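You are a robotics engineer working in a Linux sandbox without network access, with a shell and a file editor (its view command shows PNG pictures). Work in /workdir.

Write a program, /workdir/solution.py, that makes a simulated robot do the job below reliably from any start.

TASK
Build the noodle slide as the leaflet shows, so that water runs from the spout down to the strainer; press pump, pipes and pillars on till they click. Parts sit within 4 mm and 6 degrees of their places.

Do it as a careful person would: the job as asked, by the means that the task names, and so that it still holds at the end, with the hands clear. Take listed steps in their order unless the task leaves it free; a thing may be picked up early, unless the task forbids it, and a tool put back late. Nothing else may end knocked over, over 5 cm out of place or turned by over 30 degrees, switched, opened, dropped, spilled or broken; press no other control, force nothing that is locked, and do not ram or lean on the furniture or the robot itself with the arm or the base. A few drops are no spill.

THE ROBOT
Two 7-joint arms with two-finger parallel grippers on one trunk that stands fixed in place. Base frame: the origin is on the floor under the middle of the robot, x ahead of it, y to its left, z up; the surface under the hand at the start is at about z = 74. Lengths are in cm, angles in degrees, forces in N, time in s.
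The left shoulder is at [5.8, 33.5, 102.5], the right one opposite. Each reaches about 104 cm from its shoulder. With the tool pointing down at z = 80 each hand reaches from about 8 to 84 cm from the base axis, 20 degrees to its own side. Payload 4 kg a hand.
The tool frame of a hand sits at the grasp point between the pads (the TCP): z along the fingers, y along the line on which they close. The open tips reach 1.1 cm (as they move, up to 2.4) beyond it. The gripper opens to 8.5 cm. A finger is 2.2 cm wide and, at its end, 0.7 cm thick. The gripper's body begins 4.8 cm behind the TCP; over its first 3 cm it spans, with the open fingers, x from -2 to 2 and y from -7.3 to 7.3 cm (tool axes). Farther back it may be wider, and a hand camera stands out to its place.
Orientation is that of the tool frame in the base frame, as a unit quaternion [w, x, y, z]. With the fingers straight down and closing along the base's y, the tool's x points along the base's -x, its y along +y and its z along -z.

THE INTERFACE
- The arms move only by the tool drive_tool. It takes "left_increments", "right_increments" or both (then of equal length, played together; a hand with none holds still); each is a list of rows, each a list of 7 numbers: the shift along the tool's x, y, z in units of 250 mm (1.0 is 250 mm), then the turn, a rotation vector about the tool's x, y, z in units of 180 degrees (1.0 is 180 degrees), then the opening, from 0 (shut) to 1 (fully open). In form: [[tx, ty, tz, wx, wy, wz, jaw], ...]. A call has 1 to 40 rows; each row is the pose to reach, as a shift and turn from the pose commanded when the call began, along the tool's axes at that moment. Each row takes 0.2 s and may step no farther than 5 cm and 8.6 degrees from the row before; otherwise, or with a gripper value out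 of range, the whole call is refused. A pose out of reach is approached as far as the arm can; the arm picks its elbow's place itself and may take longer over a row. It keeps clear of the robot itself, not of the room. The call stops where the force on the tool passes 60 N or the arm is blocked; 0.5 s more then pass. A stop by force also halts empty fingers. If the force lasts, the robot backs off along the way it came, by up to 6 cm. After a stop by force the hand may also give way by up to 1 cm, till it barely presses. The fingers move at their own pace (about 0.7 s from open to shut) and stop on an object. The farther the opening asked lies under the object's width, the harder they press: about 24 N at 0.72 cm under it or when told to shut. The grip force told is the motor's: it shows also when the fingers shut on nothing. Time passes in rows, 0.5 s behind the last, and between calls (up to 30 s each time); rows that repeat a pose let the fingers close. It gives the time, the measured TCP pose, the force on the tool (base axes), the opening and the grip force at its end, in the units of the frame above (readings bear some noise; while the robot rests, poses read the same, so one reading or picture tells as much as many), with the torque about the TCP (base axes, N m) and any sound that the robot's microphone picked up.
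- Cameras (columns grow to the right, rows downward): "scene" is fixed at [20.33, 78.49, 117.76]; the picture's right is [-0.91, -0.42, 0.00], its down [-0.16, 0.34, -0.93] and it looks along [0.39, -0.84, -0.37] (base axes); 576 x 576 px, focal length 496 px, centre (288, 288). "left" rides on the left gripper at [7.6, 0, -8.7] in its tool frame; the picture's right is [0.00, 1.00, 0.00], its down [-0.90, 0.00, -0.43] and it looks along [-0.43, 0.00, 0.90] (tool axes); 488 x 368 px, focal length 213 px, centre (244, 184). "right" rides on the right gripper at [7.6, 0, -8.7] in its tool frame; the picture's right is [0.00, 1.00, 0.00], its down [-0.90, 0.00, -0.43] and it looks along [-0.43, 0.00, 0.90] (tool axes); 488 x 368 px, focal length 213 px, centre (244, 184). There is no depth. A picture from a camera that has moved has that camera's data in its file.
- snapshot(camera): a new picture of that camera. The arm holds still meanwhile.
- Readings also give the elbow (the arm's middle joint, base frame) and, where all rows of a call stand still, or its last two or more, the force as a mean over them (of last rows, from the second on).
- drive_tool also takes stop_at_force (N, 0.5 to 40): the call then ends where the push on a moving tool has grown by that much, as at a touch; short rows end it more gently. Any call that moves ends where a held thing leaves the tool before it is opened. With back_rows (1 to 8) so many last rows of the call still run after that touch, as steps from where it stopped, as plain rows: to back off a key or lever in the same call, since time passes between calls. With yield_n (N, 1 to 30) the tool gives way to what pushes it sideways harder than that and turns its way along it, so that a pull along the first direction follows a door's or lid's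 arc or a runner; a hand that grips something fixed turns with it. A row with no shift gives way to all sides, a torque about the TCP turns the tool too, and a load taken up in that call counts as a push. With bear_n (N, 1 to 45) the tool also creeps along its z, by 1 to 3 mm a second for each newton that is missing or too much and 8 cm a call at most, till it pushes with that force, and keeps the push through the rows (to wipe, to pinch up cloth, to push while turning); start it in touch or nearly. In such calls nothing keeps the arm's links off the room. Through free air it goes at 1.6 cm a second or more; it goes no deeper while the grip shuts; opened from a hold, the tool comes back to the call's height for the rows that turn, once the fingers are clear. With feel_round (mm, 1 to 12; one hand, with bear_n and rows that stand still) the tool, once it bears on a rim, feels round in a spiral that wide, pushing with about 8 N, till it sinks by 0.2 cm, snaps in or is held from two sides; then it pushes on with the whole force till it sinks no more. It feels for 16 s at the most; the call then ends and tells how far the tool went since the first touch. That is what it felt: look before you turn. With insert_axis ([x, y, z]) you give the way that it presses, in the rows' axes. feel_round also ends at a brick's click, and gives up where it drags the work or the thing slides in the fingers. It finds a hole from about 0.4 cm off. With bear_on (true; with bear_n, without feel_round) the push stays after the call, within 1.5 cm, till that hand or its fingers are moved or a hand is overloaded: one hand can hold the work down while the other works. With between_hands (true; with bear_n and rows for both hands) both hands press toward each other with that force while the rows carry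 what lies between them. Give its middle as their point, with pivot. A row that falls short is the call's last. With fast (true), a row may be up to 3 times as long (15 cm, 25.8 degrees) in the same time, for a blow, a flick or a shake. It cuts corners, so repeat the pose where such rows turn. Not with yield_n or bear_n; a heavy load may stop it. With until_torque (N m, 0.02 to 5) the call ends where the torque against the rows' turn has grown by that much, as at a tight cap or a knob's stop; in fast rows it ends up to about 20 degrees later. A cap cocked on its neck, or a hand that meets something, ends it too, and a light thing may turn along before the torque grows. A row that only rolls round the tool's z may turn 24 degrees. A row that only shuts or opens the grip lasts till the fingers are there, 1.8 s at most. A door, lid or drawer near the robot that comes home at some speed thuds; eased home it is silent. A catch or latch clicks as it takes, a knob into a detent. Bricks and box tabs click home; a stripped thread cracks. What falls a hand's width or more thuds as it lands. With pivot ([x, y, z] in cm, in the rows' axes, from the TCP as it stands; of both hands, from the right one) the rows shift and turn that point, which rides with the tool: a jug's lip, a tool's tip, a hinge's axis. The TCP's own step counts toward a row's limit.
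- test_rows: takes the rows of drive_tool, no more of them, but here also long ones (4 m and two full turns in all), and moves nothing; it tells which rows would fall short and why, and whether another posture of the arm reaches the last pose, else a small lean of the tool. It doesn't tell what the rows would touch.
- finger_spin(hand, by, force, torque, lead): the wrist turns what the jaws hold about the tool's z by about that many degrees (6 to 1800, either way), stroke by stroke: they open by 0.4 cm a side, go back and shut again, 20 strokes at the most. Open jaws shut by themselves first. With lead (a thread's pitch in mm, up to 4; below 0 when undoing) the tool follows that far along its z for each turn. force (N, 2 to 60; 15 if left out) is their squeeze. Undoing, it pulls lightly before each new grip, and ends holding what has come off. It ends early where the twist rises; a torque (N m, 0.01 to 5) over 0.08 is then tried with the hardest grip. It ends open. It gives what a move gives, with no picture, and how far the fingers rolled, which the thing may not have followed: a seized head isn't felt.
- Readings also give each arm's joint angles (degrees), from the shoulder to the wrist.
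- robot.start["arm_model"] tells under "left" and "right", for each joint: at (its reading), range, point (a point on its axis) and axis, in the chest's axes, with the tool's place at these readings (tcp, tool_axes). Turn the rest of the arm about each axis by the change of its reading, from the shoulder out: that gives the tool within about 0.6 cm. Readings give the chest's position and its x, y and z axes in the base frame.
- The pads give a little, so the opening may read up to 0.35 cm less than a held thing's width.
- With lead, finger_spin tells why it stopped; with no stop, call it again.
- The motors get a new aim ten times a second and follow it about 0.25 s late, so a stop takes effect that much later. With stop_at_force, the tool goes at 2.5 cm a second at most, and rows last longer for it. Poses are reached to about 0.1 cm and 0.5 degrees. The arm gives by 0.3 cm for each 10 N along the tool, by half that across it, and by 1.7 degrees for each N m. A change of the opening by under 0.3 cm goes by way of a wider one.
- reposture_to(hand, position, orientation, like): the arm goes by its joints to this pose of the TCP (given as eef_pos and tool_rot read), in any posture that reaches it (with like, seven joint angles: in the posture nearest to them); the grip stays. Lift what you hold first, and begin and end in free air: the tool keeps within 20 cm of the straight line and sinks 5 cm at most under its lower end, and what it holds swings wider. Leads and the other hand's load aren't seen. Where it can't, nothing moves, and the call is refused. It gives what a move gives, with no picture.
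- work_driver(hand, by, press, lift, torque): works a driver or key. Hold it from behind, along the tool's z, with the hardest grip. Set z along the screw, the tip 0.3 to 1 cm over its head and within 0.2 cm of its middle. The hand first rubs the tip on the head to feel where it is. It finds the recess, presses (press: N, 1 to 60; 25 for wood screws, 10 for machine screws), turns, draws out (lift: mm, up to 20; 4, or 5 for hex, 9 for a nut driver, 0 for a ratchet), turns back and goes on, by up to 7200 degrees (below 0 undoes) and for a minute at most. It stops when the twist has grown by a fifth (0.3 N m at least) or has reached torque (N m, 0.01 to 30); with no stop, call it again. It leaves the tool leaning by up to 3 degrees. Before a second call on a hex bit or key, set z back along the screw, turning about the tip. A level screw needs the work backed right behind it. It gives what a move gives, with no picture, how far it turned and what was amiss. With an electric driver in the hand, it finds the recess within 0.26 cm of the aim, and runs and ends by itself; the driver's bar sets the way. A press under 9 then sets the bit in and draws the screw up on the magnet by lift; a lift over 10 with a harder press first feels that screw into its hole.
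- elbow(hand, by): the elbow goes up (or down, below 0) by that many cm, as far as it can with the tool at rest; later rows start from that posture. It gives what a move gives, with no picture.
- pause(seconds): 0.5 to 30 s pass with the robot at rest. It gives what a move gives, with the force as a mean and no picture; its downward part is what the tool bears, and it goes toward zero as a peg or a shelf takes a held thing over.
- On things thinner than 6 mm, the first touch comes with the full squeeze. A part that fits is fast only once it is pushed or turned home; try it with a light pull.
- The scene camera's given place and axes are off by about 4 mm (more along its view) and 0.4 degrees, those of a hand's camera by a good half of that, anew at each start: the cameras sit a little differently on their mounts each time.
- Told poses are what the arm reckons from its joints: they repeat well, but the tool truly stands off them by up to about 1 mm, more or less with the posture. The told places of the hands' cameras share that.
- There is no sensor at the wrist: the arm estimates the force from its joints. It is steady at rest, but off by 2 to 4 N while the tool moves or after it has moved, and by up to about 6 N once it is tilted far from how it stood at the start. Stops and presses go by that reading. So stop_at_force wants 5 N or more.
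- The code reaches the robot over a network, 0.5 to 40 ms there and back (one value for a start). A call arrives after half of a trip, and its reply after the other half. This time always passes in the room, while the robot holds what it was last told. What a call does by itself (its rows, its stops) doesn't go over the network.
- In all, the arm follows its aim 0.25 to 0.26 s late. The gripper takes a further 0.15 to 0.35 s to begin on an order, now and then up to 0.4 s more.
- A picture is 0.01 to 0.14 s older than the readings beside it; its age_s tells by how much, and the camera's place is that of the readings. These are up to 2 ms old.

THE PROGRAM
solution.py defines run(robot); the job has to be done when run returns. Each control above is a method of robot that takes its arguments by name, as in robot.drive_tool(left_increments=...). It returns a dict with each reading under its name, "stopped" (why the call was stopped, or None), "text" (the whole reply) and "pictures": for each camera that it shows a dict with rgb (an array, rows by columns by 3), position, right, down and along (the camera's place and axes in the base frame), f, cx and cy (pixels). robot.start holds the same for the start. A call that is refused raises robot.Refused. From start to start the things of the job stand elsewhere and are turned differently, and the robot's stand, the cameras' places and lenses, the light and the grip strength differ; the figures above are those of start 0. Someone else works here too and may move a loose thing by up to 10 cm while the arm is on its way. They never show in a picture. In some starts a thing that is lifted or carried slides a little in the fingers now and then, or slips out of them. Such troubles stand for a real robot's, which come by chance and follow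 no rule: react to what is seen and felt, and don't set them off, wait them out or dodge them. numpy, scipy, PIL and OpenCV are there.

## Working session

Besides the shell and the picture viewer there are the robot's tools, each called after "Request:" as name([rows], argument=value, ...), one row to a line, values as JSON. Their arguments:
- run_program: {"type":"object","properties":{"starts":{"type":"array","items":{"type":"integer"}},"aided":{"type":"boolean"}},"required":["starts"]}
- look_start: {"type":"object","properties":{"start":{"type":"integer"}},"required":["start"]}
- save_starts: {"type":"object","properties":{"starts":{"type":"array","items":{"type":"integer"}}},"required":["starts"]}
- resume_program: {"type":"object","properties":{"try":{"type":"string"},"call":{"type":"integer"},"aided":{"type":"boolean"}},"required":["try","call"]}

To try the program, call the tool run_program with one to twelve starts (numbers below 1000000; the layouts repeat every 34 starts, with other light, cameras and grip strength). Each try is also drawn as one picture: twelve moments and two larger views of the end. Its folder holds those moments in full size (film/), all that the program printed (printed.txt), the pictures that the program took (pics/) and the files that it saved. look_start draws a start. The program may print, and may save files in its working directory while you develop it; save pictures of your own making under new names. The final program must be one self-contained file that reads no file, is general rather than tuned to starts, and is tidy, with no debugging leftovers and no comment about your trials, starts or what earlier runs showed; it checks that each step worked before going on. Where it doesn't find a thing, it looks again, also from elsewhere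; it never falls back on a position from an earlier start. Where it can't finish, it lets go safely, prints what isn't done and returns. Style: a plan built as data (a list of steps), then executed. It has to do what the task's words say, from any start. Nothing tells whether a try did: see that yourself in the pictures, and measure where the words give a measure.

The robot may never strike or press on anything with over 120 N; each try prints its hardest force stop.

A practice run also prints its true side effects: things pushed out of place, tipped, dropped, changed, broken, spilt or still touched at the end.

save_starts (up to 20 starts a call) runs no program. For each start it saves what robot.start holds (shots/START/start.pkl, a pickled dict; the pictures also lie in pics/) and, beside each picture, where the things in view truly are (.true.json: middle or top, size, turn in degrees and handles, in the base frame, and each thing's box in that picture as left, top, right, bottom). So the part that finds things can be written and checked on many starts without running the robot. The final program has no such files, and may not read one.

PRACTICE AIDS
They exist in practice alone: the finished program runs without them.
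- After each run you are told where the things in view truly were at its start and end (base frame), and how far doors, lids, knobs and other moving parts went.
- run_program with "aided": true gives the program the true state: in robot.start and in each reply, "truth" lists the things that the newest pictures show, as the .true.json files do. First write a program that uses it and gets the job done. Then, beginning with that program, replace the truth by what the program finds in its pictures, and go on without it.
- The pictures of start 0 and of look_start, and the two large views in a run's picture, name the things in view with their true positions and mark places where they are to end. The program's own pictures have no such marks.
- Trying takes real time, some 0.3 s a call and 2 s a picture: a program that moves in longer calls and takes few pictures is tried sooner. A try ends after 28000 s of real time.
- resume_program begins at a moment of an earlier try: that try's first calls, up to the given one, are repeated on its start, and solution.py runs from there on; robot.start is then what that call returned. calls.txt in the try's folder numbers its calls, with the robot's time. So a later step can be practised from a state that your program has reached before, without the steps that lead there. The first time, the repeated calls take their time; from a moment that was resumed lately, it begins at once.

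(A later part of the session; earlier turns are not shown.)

```bash
cd /workdir; cat dev/p3*.py dev/p4*.py
```

```text
# ---------------------------------------------------------------- the hand's shape

CAMERA = shift(7.57, 0, -8.69) @ turn(y=-25.52) @ turn(z=90)
FULLY_OPEN = 8.5


def finger_tip(opening):
    """How far the finger tips reach beyond the TCP."""
    return np.sqrt(5.715 ** 2 - (opening / 2 - 0.6) ** 2) - 3.3


def finger_boxes(opening):
    """Both fingers as boxes (low corner, high corner) in the tool frame."""
    half, tip = opening / 2, finger_tip(opening)
    finger = [((-1.1, half, tip - 3.8), (1.1, half + 0.75, tip)),
              ((-1.15, half + 0.7, tip - 3.8), (1.15, half + 1.3, tip - 0.6)),
              ((-1.6, half + 0.3, tip - 5.6), (1.6, half + 2.0, tip - 3.8)),
              ((-1.0, half + 1.0, tip - 6.0), (1.0, half + 3.4, tip - 4.2)),
              ((-2.0, min(half, 2.0) + 0.1, -9.5), (2.0, half + 1.0, tip - 5.6)),
              ((-1.0, 2.0, -9.5), (1.0, 7.3, tip - 6.0))]
    mirrored = [((low[0], -high[1], low[2]), (high[0], -low[1], high[2])) for low, high in finger]
    return np.array(finger + mirrored + [((-2.0, -4.3, -9.5), (2.0, 4.3, -4.8))])


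def hand_boxes(opening):
    """The fingers, the wrist and the cameras on it."""
    return np.concatenate([finger_boxes(opening), [((-5.6, -2.0, -11.8), (-3.0, 2.0, -8.0)),
                                                   ((-3.9, -3.9, -36.0), (3.9, 3.9, -9.4)),
                                                   ((3.5, -1.6, -12.5), (10.0, 1.6, -8.2)),
                                                   ((3.5, -4.6, -19.0), (8.0, 4.6, -12.8))]])


def grip_boxes(opening, width):
    """The hand with the room that its pads sweep as they close to the width."""
    tip = finger_tip(opening)
    return np.concatenate([hand_boxes(opening), [((-1.1, y, tip - 3.8), (1.1, y + (opening - width) / 2, tip))
                                                 for y in (-opening / 2, width / 2)]])


# ---------------------------------------------------------------- pictures

WOOD_TINT = np.array([1.0, 0.92, 0.73])
ANY = (-9, -8, 400, 401)

# Hue, saturation and value of each colour, each as: none, full, full, none.
SHADES = {
    DARK: (ANY, (-1, 0, 0.5, 0.8), (-1, 0, 0.35, 0.6)),
    WHITE: (ANY, (-1, 0, 0.13, 0.25), (0.35, 0.55, 2, 3)),
    RED: ((-30, -15, 14, 24), (0.25, 0.45, 2, 3), (0.04, 0.1, 2, 3)),
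    YELLOW: ((30, 37, 57, 64), (0.42, 0.62, 2, 3), (0.15, 0.3, 2, 3)),
    BLUE: ((195, 208, 235, 255), (0.15, 0.35, 2, 3), (0.12, 0.25, 2, 3)),
    CYAN: ((172, 186, 208, 218), (0.2, 0.4, 2, 3), (0.12, 0.25, 2, 3)),
    GREEN: ((62, 78, 130, 155), (0.15, 0.35, 2, 3), (0.04, 0.1, 2, 3)),
    LIME: ((50, 60, 85, 105), (0.06, 0.16, 0.7, 0.9), (0.15, 0.3, 2, 3)),
    BROWN: ((12, 22, 34, 40), (0.35, 0.5, 2, 3), (0.08, 0.16, 2, 3)),
    TAN: ((30, 36, 50, 58), (0.28, 0.42, 0.7, 0.85), (0.15, 0.3, 2, 3)),
    PALE: ((28, 35, 58, 68), (0.05, 0.15, 0.6, 0.75), (0.3, 0.45, 2, 3)),
}


class Picture:
    """A hand camera's picture. mount is the camera's error of place; it is shared and refined later."""

    def __init__(self, shot, opening, mount, gains=None):
        self.rgb = np.asarray(shot["rgb"], np.float32)
        self.height, self.width = self.rgb.shape[:2]
        self.focal, self.centre = shot["f"], np.array([shot["cx"], shot["cy"]]) - 0.5
        self.told = np.eye(4)
        self.told[:3] = np.transpose([shot[key] for key in ("right", "down", "along", "position")])
        self.told[:3, :3] = Rotation.from_matrix(self.told[:3, :3]).as_matrix()
        self.tool, self.mount = self.told @ inverse(CAMERA), mount
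        fingers = [list(itertools.product(*zip(*box))) for box in finger_boxes(opening)]
        self.free = 1 - self.covered(apply(self.tool, fingers))
        self.free[[0, 1, -2, -1]] = self.free[:, [0, 1, -2, -1]] = 0
        self.gains = self.table_gains() if gains is None else gains

        smooth = cv2.GaussianBlur(self.rgb, (0, 0), 0.6)
        clipped = np.clip((smooth.min(2, keepdims=True) - 235) / 15, 0, 1)
        balanced = smooth * (self.gains + clipped * (1 - self.gains))
        red, green, blue = cv2.split(balanced)
        self.tones = cv2.merge([(red + green + blue) / 3, 1.3 * (red - green), (red + green) / 2 - blue])
        hue, saturation, value = cv2.split(cv2.cvtColor(balanced / 255, cv2.COLOR_RGB2HSV))
        channels = wrapped(hue - 120) + 120, saturation, value
        shades = [np.prod([np.interp(c, band, (0, 1, 1, 0)) for c, band in zip(channels, SHADES[colour])], 0)
                  for colour in sorted(SHADES)]
        slopes = np.sum(np.square(np.gradient(self.tones, axis=(0, 1))), (0, 3))
        self.shades = np.float32(shades + [cv2.GaussianBlur(slopes / (slopes + 6 ** 2), (0, 0), 1.5)])
        ground = cv2.morphologyEx(self.tones[..., 0], cv2.MORPH_OPEN, np.ones((19, 19), np.uint8))
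        self.shades[PALE] *= np.interp(self.tones[..., 0] / (ground + 1), (1.05, 1.2), (0, 1))
        self.glare = np.float32(np.interp(value, (0.84, 0.95), (0, 0.55)) * (saturation < 0.4))

    @property
    def pose(self):
        return self.told @ twist(self.mount)

    def pixels(self, points):
        """Where points given in the camera's frame show."""
        return points[..., :2] / np.maximum(points[..., 2:], 0.5) * self.focal + self.centre

    def project(self, points):
        return self.pixels(apply(inverse(self.pose), points))

    def covered(self, bodies):
        """The pixels behind convex bodies, each given by its corners."""
        mask = np.zeros((self.height, self.width), np.uint8)
        for corners in bodies:
            cv2.fillConvexPoly(mask, cv2.convexHull(self.project(corners).round().astype(np.int32)), 1)
        return cv2.dilate(mask, np.ones((3, 3), np.uint8))

    def table_gains(self):
        """The white balance that gives the table its known tint."""
        pixels = self.project(lattice((40, 75), (-50, 40), 1.0, TABLE))
        colours = self.sample(self.rgb, pixels[self.shows(pixels)])
        colours = colours[(colours.min(1) > 90) & (colours.max(1) < 252) & (colours[:, 0] > 1.08 * colours[:, 2])]
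        gains = WOOD_TINT / np.median([WOOD_TINT, *(colours / colours[:, 1:2])], 0)
        return np.float32(np.clip(gains / gains[1], 0.85, 1.15))

    def sample(self, image, pixels):
        flat = pixels.reshape(-1, 2).astype(np.float32)
        padded = np.resize(flat, (-(-len(flat) // 1024) * 1024, 2)).reshape(-1, 1024, 2)
        values = cv2.remap(image, padded, None, cv2.INTER_LINEAR).reshape(-1, *image.shape[2:])
        return values[:len(flat)].reshape(pixels.shape[:-1] + image.shape[2:])

    def cells(self, pixels):
        """Rows and columns; what lies outside the picture falls on its border."""
        return (np.clip(pixels[..., 1] + 0.5, 0, self.height - 1).astype(int),
                np.clip(pixels[..., 0] + 0.5, 0, self.width - 1).astype(int))

    def shows(self, pixels):
        return self.free[self.cells(pixels)] > 0

    def shade(self, colours, pixels):
        """How well each pixel matches its colour, from 0 to 1."""
        return self.shades[(colours, *self.cells(pixels))]


def first_hits(rays, corners):
    """For rays from the origin: the multiple of each that first meets a triangle, and which."""
    a, b, c = corners.transpose(1, 0, 2)
    edges = np.stack([np.cross(b, c), np.cross(c, a), np.cross(a, b)]).astype(np.float32)
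    shares = rays.astype(np.float32) @ edges.transpose(0, 2, 1)
    within = (shares.min(0) >= 0) | (shares.max(0) <= 0)
    with np.errstate(divide="ignore", invalid="ignore"):
        depths = np.sum(a * edges[0], 1).astype(np.float32) / shares.sum(0)
    depths = np.where(within & (depths > 0), depths, np.inf)
    return depths.min(1), depths.argmin(1)


def unhidden(points, solids):
    """Which points no solid hides; points and the solids' poses are in the camera's frame."""
    seen = points[:, 2] > 2
    ranges = np.linalg.norm(points, axis=1)
    for mesh, view in solids:
        middle = apply(view, mesh.middle)
        near = seen & (np.linalg.norm(np.cross(points, middle), axis=1) < mesh.radius * ranges)
        if near.any():
            depths = first_hits(points[near], apply(view, mesh.corners))[0]
            seen[near] = depths > 1 - 0.15 / ranges[near]
    return seen


def in_view(picture, solids):
    back = inverse(picture.pose)
    return [(mesh, back @ pose) for mesh, pose in solids]


# ---------------------------------------------------------------- fitting meshes to edges

def outline(picture, mesh, view, others=(), spacing=3.0):
    """Points on the mesh's visible edges, their normals in the picture, and the colours behind and
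    before each along its normal (-1 for the background)."""
    eye = inverse(view)[:3, 3]
    facing = np.sum((eye - mesh.corners[:, 0]) * mesh.normals, 1)[mesh.sides] > 0
    drawn = np.flatnonzero((facing[:, 0] != facing[:, 1]) | (mesh.creases & facing.any(1)))
    drawn = drawn[(apply(view, mesh.ends[drawn])[..., 2] > 2).all(1)]
    pixels = picture.pixels(apply(view, mesh.ends[drawn]))
    spans = pixels[:, 1] - pixels[:, 0]
    normals = unit(spans[:, ::-1] * (1, -1))
    colours = np.full((len(drawn), 2), -1)
    for faces, faced in zip(mesh.sides[drawn].T, facing[drawn].T):
        before = np.sum((picture.pixels(apply(view, mesh.corners[faces].mean(1))) - pixels[:, 0]) * normals, 1) > 0
        colours[faced, before[faced].astype(int)] = mesh.colours[faces[faced]]

    marks = np.concatenate([[0], np.cumsum(np.minimum(np.linalg.norm(spans, axis=1), 600))])
    along = np.arange(spacing / 2, marks[-1], spacing)
    edge = np.searchsorted(marks, along) - 1
    share = ((along - marks[edge]) / np.diff(marks)[edge])[:, None]
    points = mesh.ends[drawn[edge], 0] * (1 - share) + mesh.ends[drawn[edge], 1] * share
    seen = np.flatnonzero(picture.shows(picture.pixels(apply(view, points))))
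    seen = seen[unhidden(apply(view, points[seen]), [(mesh, view), *others])]
    return points[seen], normals[edge[seen]], colours[edge[seen]]


def edge_matches(picture, mesh, view, reach, others=()):
    """For points on the mesh's edges: the nearest fitting edge in the picture, and its strength (0 to 1)."""
    points, normals, colours = outline(picture, mesh, view, others)
    if not len(points):
        return points, normals, np.zeros(0), np.zeros(0)
    pixels = picture.pixels(apply(view, points))
    steps = np.arange(-reach - 1.25, reach + 1.3, 0.5)
    lines = pixels[:, None] + steps[:, None] * normals[:, None]
    beside = normals[:, None, ::-1] * (1, -1)
    tones = sum(picture.sample(picture.tones, lines + k * beside) for k in (-1, 0, 1)) / 3
    slopes = np.linalg.norm(tones[:, 3:] - tones[:, :-3], axis=2)
    before, here, after = slopes[:, :-2], slopes[:, 1:-1], slopes[:, 2:]
    places = steps[1:-4] + 0.75
    spots = pixels[:, None] + places[:, None] * normals[:, None]

    agreement = ((here >= before) & (here > after) & picture.shows(spots)).astype(float)
    for own, way in zip(colours.T, (-2.0, 2.0)):
        shade = picture.shade(np.where(own < 0, colours.max(1), own)[:, None], spots + way * normals[:, None])
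        agreement *= np.where(own[:, None] < 0, 1 - 0.6 * shade, 0.4 + 0.6 * shade)
    merit = agreement * here / (here + 40) * np.exp(-0.7 * (places / reach) ** 2)
    pick = np.arange(len(points)), merit.argmax(1)
    offsets = places[pick[1]] + 0.25 * (before[pick] - after[pick]) / np.minimum(before[pick] - 2 * here[pick] + after[pick], -1e-3)
    strength = agreement[pick] * here[pick] ** 2 / (here[pick] ** 2 + 15 ** 2)
    return points, normals, np.sum(pixels * normals, 1) + np.clip(offsets, -reach - 1, reach + 1), strength


def fit(mesh, pictures, views_of, spread, others=(), reaches=(4, 2.5, 1.5)):
    """Finds the numbers x for which the mesh, seen from views_of(x), lies on the pictures' edges.

    spread tells how far from zero each number is expected. Returns x and the share of the
    mesh's edges that the pictures confirm.
    """
    spread = np.asarray(spread, float)
    x, support = np.zeros(len(spread)), 0.0
    blockers = [in_view(picture, others) for picture in pictures]
    for reach in reaches:
        matches = [edge_matches(picture, mesh, view, reach, blocking)
                   for picture, view, blocking in zip(pictures, views_of(x), blockers)]
        strength = np.concatenate([match[3] for match in matches])
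        if len(strength) < 12:
            return x, 0.0

        def misses(x):
            return np.concatenate([np.sum(picture.pixels(apply(view, points)) * normals, 1) - found for picture, view,
                                   (points, normals, found, _) in zip(pictures, views_of(x), matches)])

        miss = misses(x)
        slopes = np.transpose([(misses(x + step) - miss) * 100 for step in np.diag(spread / 100)])
        for scale in (0.6 * reach, 0.4 * reach, 0.3 * reach, 0.3 * reach):
            weighted = slopes.T * strength / (1 + (miss / scale) ** 2) / (4 * scale ** 2)
            step = np.linalg.solve(weighted @ slopes + np.eye(len(x)), -weighted @ miss - x / spread)
            x, miss = x + step * spread, miss + slopes @ step
        support = np.mean(strength * np.exp(-(miss / 1.2) ** 2))
    return x, support


def fit_with_jumps(mesh, pictures, views_of, spread, jumps, others=()):
    """Like fit, but where it fits clearly better, some of the numbers may have jumped by a few times jumps."""
    x, support = fit(mesh, pictures, views_of, spread, others)
    for _ in range(2):
        trials = []
        for jump, times in itertools.product(np.diag(jumps)[np.nonzero(jumps)], (-2.5, -1, 1, 2.5)):
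            more, agreed = fit(mesh, pictures, lambda more: views_of(x + times * jump + more), spread + jump, others)
            trials.append((agreed, x + times * jump + more))
        agreed, jumped = max(trials, key=lambda trial: trial[0])
        if agreed < support + 0.05:
            break
        x, support = jumped, agreed
    return x, support


# ---------------------------------------------------------------- finding meshes by their colours

def slid(pose, x):
    """The pose moved over the table: along x, along y and round the upright."""
    return shift(x[0], x[1]) @ turned_about(pose, pose[:3, 3], (0, 0, x[2]))


def tumbled(mesh, pose, x):
    """The pose shifted by x[:3] and turned by x[3:] about the mesh's middle, in the mesh's axes."""
    return shift(*x[:3]) @ pose @ turned_about(np.eye(4), mesh.middle, x[3:])


def colour_scores(mesh, pictures, maps, poses, count):
    """For each pose: how well the pixels under count points of the mesh match their colours."""
    faces = mesh.cloud_faces[:count]
    points, normals = np.float32(mesh.cloud[:count]), np.float32(mesh.normals[faces])
    colours = mesh.colours[faces]
    worth = np.float32(np.where(colours == TAN, 0.3, 1.0))
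    scores, weights = np.zeros(len(poses)), np.full(len(poses), 0.3)
    for picture, (shades, free) in zip(pictures, maps):
        for first in range(0, len(poses), 4000):
            batch = slice(first, first + 4000)
            views = np.float32(inverse(picture.pose) @ poses[batch])
            turns = views[:, :3, :3].transpose(0, 2, 1)
            eyes = -(turns @ views[:, :3, 3:])[..., 0]
            facing = np.maximum(eyes @ normals.T - np.sum(points * normals, 1), 0) * worth
            cells = picture.cells(picture.pixels(points @ turns + views[:, None, :3, 3]))
            facing *= free[cells] / (facing.sum(1, keepdims=True) + 1e-6)
            scores[batch] += np.sum(facing * shades[(colours, *cells)], 1)
            weights[batch] += facing.sum(1)
    return scores / weights


def contrast_maps(picture, mesh, point, others):
    """The shades less their surroundings' at the mesh's scale, and the pixels that nothing else explains."""
    blur = 1 + 2 * int(2.2 * np.median(mesh.high - mesh.low) * picture.focal
                       / max(np.linalg.norm(point - picture.pose[:3, 3]), 10) / 2)
    bodies = [apply(pose, body) for other, pose in others
              for body in ([other.vertices] if other.radius < 12 else other.corners[other.colours != DARK])]
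    back = inverse(picture.pose)
    taken = picture.covered([body for body in bodies if apply(back, body)[:, 2].min() > 1])
    shades = picture.shades.copy()
    for colour in np.unique(mesh.colours):
        shades[colour] -= 0.9 * cv2.blur(shades[colour] * (1 - taken), (blur, blur))
    return shades, np.float32(picture.free * (1 - taken))


def proposals(mesh, pictures, poses, yaw_pitch, others, count, free=False):
    """The best distinct poses by colour, refined between the places and yaws that were given;
    if free, in height and tilt too."""
    def varied(pose, x):
        return tumbled(mesh, pose, x * (1, 1, 1.3, 16, 16, 0)) if free else slid(pose, x[:3] * (1, 1, yaw_pitch))

    maps = [contrast_maps(picture, mesh, poses[:, :3, 3].mean(0), others) for picture in pictures]
    poses = poses[np.argsort(-colour_scores(mesh, pictures, maps, poses, 60))[:800]]
    poses = poses[np.argsort(-colour_scores(mesh, pictures, maps, poses, 300))]
    random = np.random.default_rng(0)
    found = []
    while len(poses) and len(found) < count:
        best = poses[0]
        poses = poses[np.linalg.norm((poses - best)[:, :3] @ (*mesh.middle, 1), axis=1) > 2.5]
        for size in (1.0, 0.8, 0.6, 0.4, 0.3, 0.2) * free + (0.6, 0.3, 0.15):
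            near = np.array([best] + [varied(best, x) for x in random.normal(0, size, (50, 6))])
            best = near[colour_scores(mesh, pictures, maps, near, 300).argmax()]
        found.append(best)
    return found


def cover(mesh, pose, pictures, others):
    """How well the mesh's visible surface has its colours, and how many whole views of it that rests on."""
    points, faces = mesh.cloud[:400], mesh.cloud_faces[:400]
    colours = mesh.colours[faces]
    matched, shown, views = np.zeros(len(SHADES)), np.zeros(len(SHADES)), 0.0
    for picture in pictures:
        view = inverse(picture.pose) @ pose
        seen = apply(view, points)
        facing = np.maximum(-np.sum(unit(seen) * (mesh.normals[faces] @ view[:3, :3].T), 1), 0)
        facing[facing > 0] *= unhidden(seen[facing > 0], [(mesh, view)])
        weights = facing / (facing.sum() + 1e-6) * picture.shows(picture.pixels(seen))
        weights[weights > 0] *= unhidden(seen[weights > 0], in_view(picture, others))
        washed_out = picture.glare[picture.cells(picture.pixels(seen))] * np.isin(colours, (TAN, LIME))
        matched += np.bincount(colours, weights * np.maximum(picture.shade(colours, picture.pixels(seen)), washed_out), len(SHADES))
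        shown += np.bincount(colours, weights, len(SHADES))
        views += weights.sum()
    worth = np.sqrt(shown) * (np.arange(len(SHADES)) != DARK) + 1e-9
    return np.exp(np.average(np.log(0.05 + 0.95 * matched / (shown + 1e-9)), weights=worth)), views


def placings(rest, places, yaws):
    """The pose rest, turned by each yaw, at each place."""
    poses = np.tile([turn(z=yaw) @ rest for yaw in yaws], (len(places), 1, 1, 1))
    poses[..., :3, 3] += places[:, None]
    return poses.reshape(-1, 4, 4)
```

```bash
cd /workdir; cat dev/p5*.py dev/p6*.py
```

```text
# ---------------------------------------------------------------- an arm

HAND_LENGTH, UPPER_ARM, FOREARM = 30.95, 42.08, 31.43
SHORTEST_STRETCH, LONGEST_STRETCH, SHARPEST_BEND = 30.0, 72.0, 110.0
PLAIN_POSTURE = [-32, 7, 0, 94, 0, 80, 6]
DOWN = turn(y=180)


class Setback(Exception):
    """A step didn't go as planned."""


def between(a, b, pitch=4.6, angle=8.0):
    """Evenly spaced poses from just after a to b."""
    vector = rotation_vector(inverse(a) @ b)
    count = int(max(distance(a, b) / pitch, np.linalg.norm(vector) / angle)) + 1
    return [shift(*(b - a)[:3, 3] * k / count) @ a @ turn(*vector * k / count) for k in range(1, count + 1)]


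class Arm:
    def __init__(self, robot, name):
        self.robot, self.name = robot, name
        self.side = 1 if name == "left" else -1
        self.shoulder = np.array([5.8, 33.5 * self.side, 102.5])
        self.note(robot.start)
        self.opening, self.closed = FULLY_OPEN, False
        self.heard = ""
        self.held, self.hold, self.source, self.girth = None, None, None, 0.0
        self.mount = np.zeros(6)
        self.gains = Picture(robot.start["pictures"][name], self.width, self.mount).gains

    def note(self, reply):
        position, quaternion, width, joints = (np.array(reply[f"{self.name}_{what}"], float)
                                               for what in ("eef_pos", "tool_rot", "grip_width", "joint angles"))
        self.tool = shift(*position)
        self.tool[:3, :3] = Rotation.from_quat(np.roll(quaternion, -1)).as_matrix()
        self.width, self.joints = float(np.clip(width, 0, FULLY_OPEN)), joints

    def look(self):
        picture = Picture(self.robot.snapshot(camera=self.name)["pictures"][self.name], self.width, self.mount, self.gains)
        self.tool = picture.tool
        return picture

    def is_empty(self):
        return not self.held or self.width < self.girth - 0.8

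    def check_grip(self):
        if self.held and self.is_empty():
            raise Setback(f"the {self.held.kind.name} slipped out of the fingers")

    def posture(self, pose):
        """With the elbow up: the stretch from shoulder to wrist, the wrist's bend and its roll."""
        way = pose[:3, 3] - HAND_LENGTH * pose[:3, 2] - self.shoulder
        stretch, way = np.linalg.norm(way), unit(way)
        along = (UPPER_ARM ** 2 - FOREARM ** 2 + stretch ** 2) / (2 * stretch)
        rise = np.sqrt(max(UPPER_ARM ** 2 - along ** 2, 0)) * unit(UP - way[2] * way)
        x, y, z = unit((stretch - along) * way - rise) @ pose[:3, :3]
        return stretch, np.degrees(np.arccos(z)), -np.degrees(np.arctan2(y, x))

    def leaned(self, pose):
        """The pose, leaned about the TCP as far as the arm's length and the wrist's bend ask."""
        axis = unit(np.cross(pose[:3, 2], pose[:3, 3] - self.shoulder))
        for angle in np.arange(0, 45, 0.5):
            trial = turned_about(pose, pose[:3, 3], axis * angle)
            stretch, bend, _ = self.posture(trial)
            if stretch <= LONGEST_STRETCH and bend <= SHARPEST_BEND:
                break
        return trial

    def swing(self, a, b):
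        """Poses from a to b, turning the way round that the wrist's roll allows."""
        short = heading(b @ inverse(a))
        ways = []
        for yaw in (short, short - np.copysign(360, short)):
            tilt = rotation_vector(inverse(a) @ turn(z=-yaw) @ b)
            count = int(max(distance(a, b) / 4.4, np.hypot(yaw, np.linalg.norm(tilt)) / 7.5)) + 1
            poses = [shift(*(b - a)[:3, 3] * k) @ turned_about(a, a[:3, 3], (0, 0, yaw * k)) @ turn(*tilt * k)
                     for k in np.linspace(0, 1, count + 1)]
            rolls = [self.joints[6] * self.side] + [self.posture(pose)[2] for pose in poses]
            ways.append((max(abs(np.unwrap(rolls, period=360)[-1]), 150) + 0.15 * abs(yaw), poses[1:]))
        return [self.leaned(pose) for pose in min(ways, key=lambda way: way[0])[1]]

    def drive(self, poses, **options):
        """Moves the tool through the poses. Returns why it stopped early, or None."""
        while poses:
            start, rows = self.tool, []
            steps = between(start, poses[0]) + poses[1:]
            poses = steps[:1] + [pose for a, b in zip(steps, steps[1:]) for pose in between(a, b)]
            while poses and len(rows) < 40 and not (rows and np.linalg.norm(rows[-1][3:6]) > 0.9):
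                step = inverse(start) @ poses.pop(0)
                rows.append([*(step[:3, 3] / 25).tolist(), *(rotation_vector(step) / 180).tolist(),
                             0.0 if self.closed else float(self.opening / FULLY_OPEN)])
            try:
                reply = self.robot.drive_tool(**{f"{self.name}_increments": rows}, **options)
            except self.robot.Refused as refusal:
                raise Setback(f"a move was refused: {refusal}")
            self.note(reply)
            self.heard += str(reply.get("heard") or "")
            if reply["stopped"]:
                return str(reply["stopped"])
        return None

    def move(self, poses):
        """A move through free air, which has to arrive."""
        if not poses:
            return
        stopped = self.drive(list(poses))
        self.check_grip()
        if stopped:
            raise Setback(f"the {self.name} hand stopped: {stopped}")
        if distance(self.tool, poses[-1]) > 1.5 or angle_between(self.tool, poses[-1]) > 5:
            raise Setback(f"the {self.name} hand fell short of its aim")

    def bear(self, force, stroke=None, **options):
        """Presses straight down, at rest or along a stroke."""
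        poses = [self.tool] * 8 if stroke is None else between(self.tool, shift(*stroke) @ self.tool, 0.3)
        self.drive(poses, bear_n=force, insert_axis=(-self.tool[2, :3]).tolist(), **options)
        self.check_grip()

    def is_wound(self):
        """Passing the elbow round the shoulder's upright axis winds that joint toward its limit."""
        return abs(self.joints[2]) > 60 or self.joints[1] < -5

    def unwind(self):
        """Takes the plain posture for the pose at rest."""
        quaternion = np.roll(Rotation.from_matrix(self.tool[:3, :3]).as_quat(), 1)
        try:
            self.note(self.robot.reposture_to(hand=self.name, position=self.tool[:3, 3].tolist(),
                                              orientation=quaternion.tolist(), like=PLAIN_POSTURE))
        except self.robot.Refused:
            print(f"the {self.name} arm keeps its posture")

    def shut(self):
        self.closed = True
        self.drive([self.tool] * 3)

    def open(self):
        """Back to the opening that the fingers had before they shut."""
        self.closed = False
        self.drive([self.tool] * 3)


def camera_pose(target, yaw, slant, gap):
    """The tool pose from which the camera, gap away, has the target in clear view.

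    The tool closes along y turned by yaw. With no slant the target lies straight below the camera.
    """
    pose = turn(z=yaw) @ turn(y=15 - slant) @ DOWN
    ray = apply(turn(z=yaw) @ turn(y=-slant), -UP)
    return shift(*target - gap * ray - (pose @ CAMERA)[:3, 3]) @ pose


# ---------------------------------------------------------------- what stands where

SURE, SURE_EDGES = 0.09, 0.28
TABLE_X, TABLE_Y = (-25, 38), (-54, 52)


class Match(namedtuple("Match", "quality edges pose")):
    """How well a pose agrees with the pictures: in all, and by its edges alone."""

    def confirms(self, level):
        """Whether an expected part is there; glare can hide its colour, but not its outline."""
        return self.quality > level * SURE or self.edges > level * SURE_EDGES


def judged(mesh, pose, support, pictures, others):
    """The pose with its quality; that a part lies on its side needs more proof than that it stands."""
    share, views = cover(mesh, pose, pictures, others)
    return Match(support * share * views / (views + 0.3) / (1.6 if is_fallen(pose) else 1), support, pose)


def matched(mesh, pose, pictures, others):
    """The pose fitted to the pictures by sliding it, and how well it then agrees with them."""
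    backs = [inverse(picture.pose) for picture in pictures]
    x, support = fit(mesh, pictures, lambda x: backs @ slid(pose, x), (0.6, 0.6, 10), others)
    return judged(mesh, slid(pose, x), support, pictures, others)


def matched_freely(mesh, pose, pictures, others):
    """The same with the height and the tilt free too."""
    backs = [inverse(picture.pose) for picture in pictures]
    x, support = fit(mesh, pictures, lambda x: backs @ tumbled(mesh, pose, x), (0.5, 0.5, 0.5, 6, 6, 12), others)
    return judged(mesh, tumbled(mesh, pose, x), support, pictures, others)


def polished(mesh, found, pictures, others):
    """The match after swings about either end and random jumps, for as long as they better it."""
    random, angle = np.random.default_rng(0), 60 / mesh.radius
    swings = [turned_about(np.eye(4), end * UP, times * angle * axis)
              for end in (0, mesh.high[2]) for axis in np.eye(3)[:2] for times in (-2, -1, 1, 2)]
    while True:
        jumps = [tumbled(mesh, found.pose, x) for x in random.normal(0, (0.8, 0.8, 0.8, angle, angle, 25), (16, 6))]
        jumped = best([matched_freely(mesh, pose, pictures, others) for pose in jumps + list(found.pose @ swings)])
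        if jumped.quality <= 1.1 * found.quality + 0.003:
            return best([found, jumped])
        found = jumped


def aimed(kind, pose, pictures):
    """A spout's thin nozzle is sought apart from its cap: the pose is turned to where it clearly shows."""
    if kind is not SPOUT:
        return pose
    yaws = np.arange(-40, 41, 2)
    scores, counts = np.zeros((2, len(yaws)))
    for (k, yaw), picture in itertools.product(enumerate(yaws), pictures):
        view = inverse(picture.pose) @ pose @ turn(z=yaw)
        points, normals, found, strength = edge_matches(picture, kind.mesh, view, 4)
        miss = np.sum(picture.pixels(apply(view, points)) * normals, 1) - found
        hits = (strength * np.exp(-(miss / 2.4) ** 2))[points[:, 0] > 1.9]
        scores[k], counts[k] = scores[k] + np.sum(hits - 0.12), counts[k] + len(hits)
    gain = (scores.max() - scores[np.abs(yaws) <= 4].max()) / (counts.max() + 10)
    return pose @ turn(z=yaws[scores.argmax()]) if gain > 0.15 else pose


def best(matches):
    return max(matches, key=lambda match: match.quality)


class Part:
    """pose is None while it isn't known where the part is; step is the step that has seated it.

    misses counts how often it was wanted and not seen; doubts are places where it wrongly seemed to be.
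    """

    def __init__(self, kind):
        self.kind, self.pose, self.step = kind, None, None
        self.misses, self.doubts = 0, []

    def middle(self, pose=None):
        return apply(self.pose if pose is None else pose, self.kind.mesh.middle)

    def likeliest(self, matches):
        """The best of the matches; each doubt about its place counts against a match."""
        def trust(pose):
            return 0.6 ** sum(np.linalg.norm(self.middle(pose) - place) < 2.5 for place in self.doubts)

        return best([match._replace(quality=match.quality * trust(match.pose)) for match in matches])


class Scene:
    """table is the point that the searches centre on: straight ahead at first, then where the basin was found."""

    def __init__(self):
        self.basin, self.leaflet = None, None
        self.table = np.array([58.0, 0.0, TABLE])
        self.parts = [Part(kind) for kind in KIT]

    def solids(self, without=None):
        things = [(BASIN, self.basin), (LEAFLET, self.leaflet)] + [(p.kind.mesh, p.pose) for p in self.parts if p is not without]
        return [(mesh, pose) for mesh, pose in things if pose is not None]

    def points(self, without=None):
        return np.float32(np.concatenate([[self.table]] + [apply(pose, mesh.points) for mesh, pose in self.solids(without)]))

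    def loose(self, kind=None):
        return [part for part in self.parts if part.step is None and kind in (None, part.kind)]

    def strays(self):
        """The loose parts in or over the basin, the highest first."""
        return sorted((part for part in self.loose() if part.pose is not None and self.in_basin(part.middle())),
                      key=lambda part: -part.middle()[2])

    def roof(self, stray):
        """The highest seated chute or spout above a stray part, or None."""
        above = [part for part in self.parts if part.step and part.kind in (CHUTE, SPOUT) and part.middle()[2] > stray.middle()[2]]
        return max(above, key=lambda part: part.middle()[2], default=None)

    def undone(self):
        return [step for step in PLAN if not any(part.step is step for part in self.parts)]

    def in_basin(self, points, margin=0.0):
        return (np.abs(apply(inverse(self.basin), points)[..., :2]) < np.add((14.0, 14.8), margin)).all(-1)

    def table_places(self, pitch):
        """Points on the table and on the basin's floor, before the leaflet, where a part may be."""
        places = lattice(self.table[0] + TABLE_X, self.table[1] + TABLE_Y, pitch, TABLE)
        places[self.in_basin(places), 2] += FLOOR
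        if self.leaflet is None:
            return places
        behind = apply(inverse(self.leaflet), places)
        return places[(behind[:, 0] < 0) | (np.abs(behind[:, 1]) > 21)]

    def vacant(self, places, part):
        """Of the places, those where the other things leave room for this part; never none."""
        room = cKDTree(self.points(part)).query(places + UP * 2.5)[0]
        return places[room >= min(part.kind.mesh.high[1] - 0.8, 1.8, room.max())]

    def is_taken(self, part, pose):
        """Whether another loose part is where this one would be at the pose."""
        return any(clearance(part.kind.mesh.box, pose, apply(other.pose, other.kind.mesh.points)) < 0.2
                   for other in self.loose() if other is not part and other.pose is not None)

    def places_round(self, part, count):
        places = self.table_places(0.7)
        return places[np.argsort(np.linalg.norm(places - part.middle(), axis=1))[:count]]

    def set_basin(self, pose):
        self.table = pose[:3, 3] if self.basin is None else self.table
        self.basin = pose
        for part in self.parts:
            if part.step:
                part.pose = pose @ part.step.place

    def landmarks(self):
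        """The basin's marks with the parts that are fast on it, as one mesh, and all that may hide them."""
        fast = [part for part in self.parts if part.step and part.step.clicks]
        mesh = Mesh(*mark_pieces(), *[(apply(p.step.place, p.kind.mesh.corners), p.kind.mesh.colours) for p in fast])
        return mesh, [(other, pose) for other, pose in self.solids() if not any(pose is part.pose for part in fast)]

    def find_basin(self, pictures):
        """Returns whether it was found."""
        mesh = self.landmarks()[0]
        poses = placings(np.eye(4), lattice((35, 85), (-30, 30), 1.0, TABLE), np.arange(-30, 31, 5))
        found = best([matched(mesh, pose, pictures, []) for pose in proposals(mesh, pictures, poses, 5, [], 3)])
        if found.quality > SURE:
            self.set_basin(found.pose)
        return found.quality > SURE

    def track_basin(self, pictures):
        """Follows the small shifts that pressing gives the basin. Returns whether it was seen."""
        mesh, others = self.landmarks()
        backs = [inverse(picture.pose) for picture in pictures]
        x, support = fit_with_jumps(mesh, pictures, lambda x: backs @ slid(self.basin, x), (0.2, 0.2, 0.3), (0.4, 0.4, 0), others)
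        if support > 0.18:
            self.set_basin(slid(self.basin, x))
        return support > 0.18

    def calibrate(self, arms, pictures):
        """Fits both cameras' mounts and the basin's place together."""
        hands = [[arm.mount is picture.mount for arm in arms].index(True) for picture in pictures]

        def views_of(x):
            return [inverse(picture.told @ twist(x[6 * hand:])) @ slid(self.basin, x[12:]) for picture, hand in zip(pictures, hands)]

        x, _ = fit(MARKS, pictures, views_of, ([0.2] * 3 + [0.3] * 3) * 2 + [0.5, 0.5, 1], self.solids()[1:], (5, 3, 2, 1.5))
        arms[0].mount[:], arms[1].mount[:] = x[:6], x[6:12]
        self.set_basin(slid(self.basin, x[12:]))

    def find_leaflet(self, pictures):
        x, y = self.table[:2]
        poses = placings(np.eye(4), lattice((x + 15, x + 38), (y - 20, y + 20), 1.0, TABLE), np.arange(-24, 25, 4))
        self.leaflet = proposals(LEAFLET_PRINT, pictures, poses, 4, [], 1)[0]

    def search(self, part, pictures, places, count=4):
        """The best match for the part standing upright at one of the places."""
        kind, others, places = part.kind, self.solids(part), self.vacant(places, part)
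        poses = placings(np.eye(4), places[::3], np.arange(0, 180, 15)) if kind is CHUTE else placings(np.eye(4), places, [0])
        yaws = {CHUTE: (0, 180), SPOUT: range(0, 360, 24)}.get(kind, (0, 30, 60) if kind.period else (0,))
        starts = proposals(kind.cue, pictures, poses, 12, others, count)
        return part.likeliest(matched(kind.mesh, pose @ turn(z=yaw), pictures, others) for yaw in yaws for pose in starts)

    def settled(self, kind, pose):
        """The nearest pose in which a part stands or lies flat on the ground."""
        x, y, _ = apply(pose, kind.mesh.middle)
        ground = shift(x, y, TABLE + FLOOR * self.in_basin((x, y, TABLE)))
        if is_fallen(pose):
            return ground @ turn(z=np.degrees(np.arctan2(pose[1, 2], pose[0, 2]))) @ kind.fallen
        return ground @ turn(z=heading(pose))

    def search_dropped(self, part, pictures, places, count):
        """The best match for the part near one of the places, also where it lies or leans on something."""
        kind, mesh, others = part.kind, part.kind.mesh, self.solids(part)
        lying, standing = placings(kind.fallen, places[::2], np.arange(0, 360, 10)), placings(np.eye(4), places, [0])
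        starts = [turned_about(pose, apply(pose, mesh.middle), (0, 0, yaw))
                  for pose in proposals(mesh, pictures, lying, 8, others, count)
                  for yaw in range(0, 360, 45 if mesh.radius < 4 else 180)]
        starts += [pose for poses in (lying, standing) for pose in proposals(mesh, pictures, poses, 0, others, count // 2, True)]
        rough = sorted((matched_freely(mesh, pose, pictures, others) for pose in starts),
                       key=lambda match: -part.likeliest([match]).quality)[:3]
        fine = [polished(mesh, match, pictures, others) for match in rough]
        rests = [self.settled(kind, match.pose) for match in rough + fine]
        rests += [self.basin @ step.place for step in self.undone()[:1] if step.kind is kind and step.clicks]
        return part.likeliest([match._replace(quality=match.quality / 1.12) for match in fine]
                              + [matched(mesh, pose, pictures, others) for pose in rests])

    def confirm(self, part, pictures):
        return part.likeliest([matched(part.kind.mesh, part.pose, pictures, self.solids(part))])

    def find_parts(self, pictures):
        """Confirms the loose parts where they were, then searches for the others, ever more widely."""
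        places = self.table_places(1.0)

        def where_it_was(part):
            return [] if part.pose is None else [self.confirm(part, pictures)]

        def beside_the_basin(part):
            return [self.search(part, pictures, places[~self.in_basin(places, 1)])]

        def anywhere(part):
            searches = [self.search] + [self.search_dropped] * (part.kind.fallen is not None)
            return [search(part, pictures, places, 12) for search in searches]

        missing = self.loose()
        for matches, enough in ((where_it_was, SURE), (beside_the_basin, 1.5 * SURE), (anywhere, SURE)):
            for part in missing:
                lenience = 0.8 ** min(part.misses, 4) if matches is anywhere else 1
                part.pose = best([Match(enough * lenience, 0, None)] + matches(part)).pose
            missing = [part for part in missing if part.pose is None]

    def find_toppled(self, pictures):
        """Tells standing from lying for the loose parts that aren't plainly seen as they were."""
        for part in self.loose():
            if part.pose is not None and part.kind.fallen is not None:
                found, places = self.confirm(part, pictures), self.places_round(part, 300)
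                if found.quality < 3 * SURE:
                    part.pose = best([found, self.search(part, pictures, places, 2),
                                      self.search_dropped(part, pictures, places, 2)]).pose

    def refit(self, part, picture, yaw, spread, jumps):
        """The part's match after sliding it along and across the direction yaw and turning it."""
        mesh, others, back = part.kind.mesh, self.solids(part), inverse(picture.pose)
        pose, axes = aimed(part.kind, part.pose, [picture]), turn(z=yaw)[:3, :3]
        x, support = fit_with_jumps(mesh, [picture], lambda x: [back @ slid(pose, axes @ x)], spread, jumps, others)
        return judged(mesh, slid(pose, axes @ x), support, [picture], others)

    def relocate(self, part, picture):
        """Refits a loose part in the picture; where it isn't at its place, searches round about."""
        found = self.refit(part, picture, heading(part.pose), (0.4, 0.4, 6), (0.5, 0.3, 0))
        if found.quality < 2 * SURE and lean(part.pose) < 5 and part.pose[2, 3] < TABLE + 1:
            other = self.search(part, [picture], self.places_round(part, 1100))
            if other.quality > 1.5 * max(found.quality, SURE) and (distance(other.pose, found.pose) > 1 or found.quality < SURE):
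                found = other
        part.pose = part.kind.alike(found.pose, part.pose) if found.confirms(0.7) else None

    def is_gone(self, part, pictures):
        share, views = cover(part.kind.mesh, part.pose, pictures, self.solids(part))
        return views > 0.5 and share < 0.25

    def follow_parts(self, target, picture):
        """Refits the target and any other loose part in view that has been moved."""
        for part in self.loose():
            if part is target or (part.pose is not None and self.is_gone(part, [picture])):
                self.relocate(part, picture)

    def misfit(self, part, step, pictures):
        """The part's match near its seat, free in all six ways, and how far off that is (1 is the limit)."""
        kind, others = part.kind, self.solids(part)
        seat = kind.alike(self.basin @ step.place, part.pose)
        start = aimed(kind, seat, pictures)
        backs = [inverse(picture.pose) @ start for picture in pictures]
        x, support = fit_with_jumps(kind.mesh, pictures, lambda x: backs @ twist(x), (0.15, 0.15, 0.2, 1, 1, 2),
                                    (0.4, 0.4, 0.5, 5, 5, 5 * (kind is CHUTE)), others)
        error = kind.alike(inverse(seat) @ start @ twist(x), np.eye(4))
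        dx, dy, dz = apply(error, kind.mesh.middle * UP) - kind.mesh.middle * UP
        return (judged(kind.mesh, seat @ error, support, pictures, others),
                max(np.hypot(dx, dy) / 0.4, dz / 0.8, lean(error) / 4.5, abs(heading(error)) / 4.5))

    def unseated(self, pictures):
        """Of the parts that only rest on their seats: those clearly seen off them, each with its pose if known."""
        for part in self.parts:
            if part.step and not part.step.clicks and part.kind is not SLEEVE:
                found, misfit = self.misfit(part, part.step, pictures)
                if found.quality > SURE and misfit > 2:
                    yield part, found.pose
                elif self.is_gone(part, pictures):
                    yield part, None
```

```bash
cd /workdir; cat dev/p7*.py
```

```text
# ---------------------------------------------------------------- choosing grips and ways

Grip = namedtuple("Grip", "cost pose width opening firm")  # pose: of the tool, in the part's frame; firm: fit for pressing
Transfer = namedtuple("Transfer", "cost arm part grip pick_spin place_spin")
APPROACH, NEAR = 7.0, 18.0


def clearance(boxes, pose, points):
    """The least distance, up to 4 cm, from boxes at a pose to the points."""
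    local = (points - np.float32(pose[:3, 3])) @ np.float32(pose[:3, :3])
    local = local[((local > boxes[:, 0].min(0) - 4) & (local < boxes[:, 1].max(0) + 4)).all(1)]
    gaps = np.maximum(np.maximum(boxes[:, :1] - local, local - boxes[:, 1:]), 0)
    return np.sqrt(np.sum(gaps ** 2, 2).min(initial=16.0))


def lowest(boxes, pose):
    return pose[2, 3] + np.minimum(boxes[:, 0] * pose[2, :3], boxes[:, 1] * pose[2, :3]).sum(1).min()


def spins(kind):
    """The turns about its own axis after which a part looks the same."""
    return np.arange(0, 360, kind.period or 15)


def backed(pose, by=APPROACH):
    return pose @ shift(z=-by)


def upright_grips(kind):
    """(cost, pose, width, firm) of the grips from above, straight or leaning."""
    yaws = {CHUTE: (0, 180), SPOUT: (0, 15, -15, 30, -30, 180, 165, 195, 150, 210)}.get(kind, (0,))
    ways = [(0, 0)]
    if kind is CHUTE:
        ways += [(roll, 0) for roll in (8, -8, 16, -16)] + [(0, along) for along in (2, -2, 4, -4, 6.5, -6.5)]
    for yaw, pitch, (roll, along) in itertools.product(yaws, range(-48, 49, 6), ways):
        yield (abs(pitch) / 12 + abs(wrapped(yaw, 180)) / 60 + abs(roll) / 4 + abs(along),
               shift(along, 0, kind.height - 0.07 * along) @ turn(z=yaw) @ turn(y=pitch) @ turn(x=roll) @ DOWN,
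               kind.width, abs(along) <= 2)


def fallen_grips(kind):
    """The same for a part on its side: at any height along it, the finger tips reach past its axis by a bite."""
    points, top = kind.mesh.points, kind.mesh.high[2]
    heights = [0.9, *np.linspace(4.3, top - 1.9, int(top / 3.3) + 1)] if top > 5 else [0.9, 1.6, 0.5 * top]
    for height in heights:
        width = 2 * points[np.abs(points[:, 2] - height) < 1.1, 1].max()
        for pitch, sign, bite in itertools.product((42, 48, 54, 66, 78, 90, 102, 114, 126), (1, -1), (1.6, 1.1, 0.7, 0.35, 0)):
            if bite + 1.1 * abs(np.cos(np.radians(pitch))) > 0.65:
                yield (abs(pitch - 46) / 12 + abs(height - 0.6 * top) / 2 + 2 * (1.6 - bite),
                       backed(shift(z=height) @ turn(y=sign * pitch) @ DOWN, finger_tip(width) - bite), width, False)


def grips(part, whim):
    """The ways to hold a part, the plainest first; whim shuffles them for another try."""
    random = np.random.default_rng(whim)
    ways = fallen_grips(part.kind) if is_fallen(part.pose) else upright_grips(part.kind)
    return sorted((Grip(cost + 2 * (1.5 - spare) + whim * random.random(), pose, width, min(width + spare, FULLY_OPEN), firm)
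                   for cost, pose, width, firm in ways for spare in (1.5, 0.7)), key=lambda grip: grip.cost)


def strain(arm, pose):
    """How awkward the pose is for the arm; infinite where it is out of reach."""
    if pose[2, 2] > -np.cos(np.radians(56)) or pose[1, 3] * arm.side < -28:
        return np.inf
    stretch, bend, roll = arm.posture(pose)
    if not (SHORTEST_STRETCH < stretch <= LONGEST_STRETCH and 12 < bend < SHARPEST_BEND and abs(roll) < 148):
        return np.inf
    return (max(0, abs(roll) - 110) / 30 + abs(roll) / 400 + max(0, 25 - bend) / 8
            + max(0, stretch - 70) / 2 + max(0, 40 - stretch) / 5)


def crowding(arm, pose, boxes, ground, points):
    """How tight the hand's way to the pose is; infinite where it would touch something."""
    gap = 4.0 if lowest(boxes, pose) > ground + 0.25 else 0.0
    way = [backed(pose, by) for by in (0, 2, 4.5, APPROACH)] + [shift(z=z) @ backed(pose) for z in (4, 9, 15)]
    for step in way + [shift(z=z) @ pose for z in (3, 7)]:
        if gap < 0.25:
            return np.inf
        gap = min(gap, clearance(boxes, arm.leaned(step), points))
    return 3 * max(0, 1.6 - gap) ** 2 if gap >= 0.25 else np.inf


def best_spin(scene, arm, kind, pose, grip, points, limit=np.inf):
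    """(cost, spin): the best way to have the hand at the grip on a part at this pose."""
    ground = TABLE + FLOOR * scene.in_basin(pose[:3, 3])
    boxes = grip_boxes(grip.opening, grip.width)
    near = points[np.linalg.norm(points[:, :2] - pose[:2, 3], axis=1) < 36]
    choice = limit, None
    for cost, spin in sorted((strain(arm, pose @ turn(z=spin) @ grip.pose), spin) for spin in spins(kind)):
        if cost >= choice[0]:
            break
        cost += crowding(arm, pose @ turn(z=spin) @ grip.pose, boxes, ground, near)
        if cost < choice[0]:
            choice = cost, spin
    return choice


def plan_transfer(scene, arms, parts, goal, whim=0, firm=True, ways=None):
    """The easiest way to bring one of the parts to the goal in one grip, or None. ways narrows the grips and arms."""
    choice, limit = None, np.inf
    for part in parts:
        if scene.is_taken(part, goal):
            continue
        points = scene.points(part)
        for grip, arm in ways or itertools.product(grips(part, whim), arms):
            room = limit - grip.cost
            if room <= 0:
                break
            if (firm and not grip.firm) or min(strain(arm, goal @ turn(z=spin) @ grip.pose) for spin in spins(part.kind)) >= room:
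                continue
            pick, pick_spin = best_spin(scene, arm, part.kind, part.pose, grip, points, room)
            if pick_spin is not None:
                place, place_spin = best_spin(scene, arm, part.kind, goal, grip, points, room - pick)
                if place_spin is not None:
                    limit = grip.cost + pick + place
                    choice = Transfer(limit, arm, part, grip, pick_spin, place_spin)
    return choice


def takings(scene, arms, part, whim):
    """The grips and arms with which the part can be taken where it is."""
    points = scene.points(part)
    return [(grip, arm) for grip, arm in itertools.product(grips(part, whim), arms)
            if best_spin(scene, arm, part.kind, part.pose, grip, points)[1] is not None]


def stations(scene, part, rest):
    """Poses like rest in which the part could be set on free table, the roomiest first."""
    points = scene.points(part)
    places = lattice(scene.table[0] + (-17, 7), scene.table[1] + (-44, 44), 3.0, TABLE)
    places = places[~scene.in_basin(places)]
    room = cKDTree(points[:, :2]).query(places[:, :2])[0]
    places = places[np.argsort(np.abs(places[:, 1]) / 20 - np.minimum(room, 11))]
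    while len(places):
        for pose in placings(rest, places[:1], range(0, 360 if is_fallen(rest) else part.kind.period or 1, 45)):
            if clearance(part.kind.mesh.box, pose, points) > 2.5:
                yield pose
        places = places[np.linalg.norm(places - places[0], axis=1) > 7]


def plan_detour(scene, arms, parts, goal, whim):
    """(transfer, station) that sets one of the parts down where it is easier to take, else a neighbour aside, or None.

    A fallen part is stood up, or first laid so that it can be stood up.
    """
    def gap(point):
        return min(np.linalg.norm(point - place) for place in [goal[:3, 3]] + [part.middle() for part in parts])

    def helps(mover, station):
        home, mover.pose = mover.pose, station
        if mover in parts and is_fallen(station):
            onward = plan_transfer(scene, arms, [mover], shift(*station[:2, 3], TABLE), firm=False)
        else:
            onward = plan_transfer(scene, arms, parts, goal, firm=not is_fallen(parts[0].pose))
        mover.pose = home
        return onward

    neighbours = sorted((other for other in scene.loose() if other.pose is not None and other not in parts
                         and gap(other.middle()) < NEAR), key=lambda other: gap(other.middle()) - other.middle()[2])
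    fallback = None
    for mover in parts + neighbours:
        ways = takings(scene, arms, mover, whim)
        rests = [np.eye(4)] * bool(ways) + [mover.kind.fallen] * (bool(ways) and is_fallen(mover.pose))
        for station in itertools.chain(*(itertools.islice(stations(scene, mover, rest), 64) for rest in rests)):
            if mover not in parts and gap(mover.middle(station)) < NEAR + 2:
                continue
            transfer = plan_transfer(scene, arms, [mover], station, firm=False, ways=ways)
            if transfer and helps(mover, station):
                return transfer, station
            if transfer and (mover not in parts or is_fallen(mover.pose) > is_fallen(station)):
                fallback = fallback or (transfer, station)
                if mover not in parts:
                    break
    return fallback


def plan_drag(scene, arms, part, whim):
    """(arm, pose, stroke) with which shut fingers bring a fallen part nearer to where it can be taken, or None.

    They shove it from behind; a flat-sided part may also be drawn by pressing on its back.
    """
    points, home, boxes, mesh = scene.points(part), part.pose, hand_boxes(0), part.kind.mesh
    body = apply(home, mesh.points)
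    centre, ground = body.mean(0), body[:, 2].min()
    core = apply(home, mesh.middle + (mesh.points - mesh.middle) * (1 - 1.4 / (mesh.high - mesh.low)))
    obstacles = cKDTree(points[points[:, 2] > ground + 0.3])
    points = points[np.linalg.norm(points[:, :2] - centre[:2], axis=1) < 40]
    backs = [(x, y, body[np.linalg.norm(body[:, :2] - (x, y), axis=1) < 1.3, 2].max() - 0.9)
             for x, y, _ in (centre, apply(home, 0.9 * UP), apply(home, 0.7 * mesh.high[2] * UP)) if part.kind.period]

    def room(stroke):
        return obstacles.query(core + stroke, distance_upper_bound=3.0)[0].min(initial=3.0)

    def drags(stroke):
        way = unit(stroke)
        in_line = body[np.abs(np.cross(body - centre, way)[:, 2]) < 1.2] - centre
        x, y, _ = centre + way * ((in_line @ way).min() - 1.6)
        for tips, pitch, yaw, arm in itertools.product([(x, y, ground + 0.9)] + backs, (0, 12, -12, 24, -24, 36, -36, 48, -48),
                                                       range(0, 360, 30), arms):
            pose = backed(shift(*tips) @ turn(z=yaw) @ turn(y=pitch) @ DOWN, finger_tip(0))
            path = [shift(*stroke * share) @ pose for share in (0, 1, 0.5)]
            if all(strain(arm, step) < 4 and crowding(arm, step, boxes, ground, points) < np.inf for step in path):
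                yield arm, pose, stroke

    def helps(stroke):
        part.pose = shift(*stroke) @ home
        ways, part.pose = takings(scene, arms, part, 0), home
        return len(ways) > 3

    random, fallback = np.random.default_rng(whim), None
    strokes = [apply(turn(z=yaw), (length, 0, 0)) for yaw in range(0, 360, 20) for length in (3.5, 6.5)]
    strokes = [stroke for stroke in strokes if min(map(room, np.linspace(0, stroke, 9))) > 0.7 * min(room(0), 1.0)]
    for stroke in sorted(strokes, key=lambda stroke: 0.1 * stroke[0] - room(stroke) + 0.5 * whim * random.random()):
        drag = next(drags(stroke), None)
        if drag and helps(stroke):
            return drag
        fallback = fallback or drag
    return fallback


def plan_way(arm, goal, opening, points):
    """Three legs to the goal: up, across at the least height that is clear, and down."""
    bodies, floor = [(hand_boxes(max(opening, arm.width)), np.eye(4))], TABLE + 22
    if arm.held:
        bodies, floor = bodies + [(arm.held.kind.mesh.box, arm.hold)], TABLE
    for height in np.arange(max(min(arm.tool[2, 3], goal[2, 3]), floor), 126, 2.0):
        start, end = (shift(z=max(height - pose[2, 3], 0)) @ pose for pose in (arm.tool, goal))
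        across = [arm.leaned(start)] + arm.swing(start, end)
        dense = [across[0]] + [pose for a, b in zip(across, across[1:]) for pose in between(a, b, 2.3)]
        if all(clearance(boxes, pose @ offset, points) > 2.4 and lowest(boxes, pose @ offset) > TABLE + 2
               for pose in dense for boxes, offset in bodies):
            up, down = ([arm.leaned(pose) for pose in between(a, b, 3.0) if distance(a, b) > 0]
                        for a, b in ((arm.tool, start), (end, goal)))
            return up, across[1:], down
    raise Setback("there is no clear way")
```

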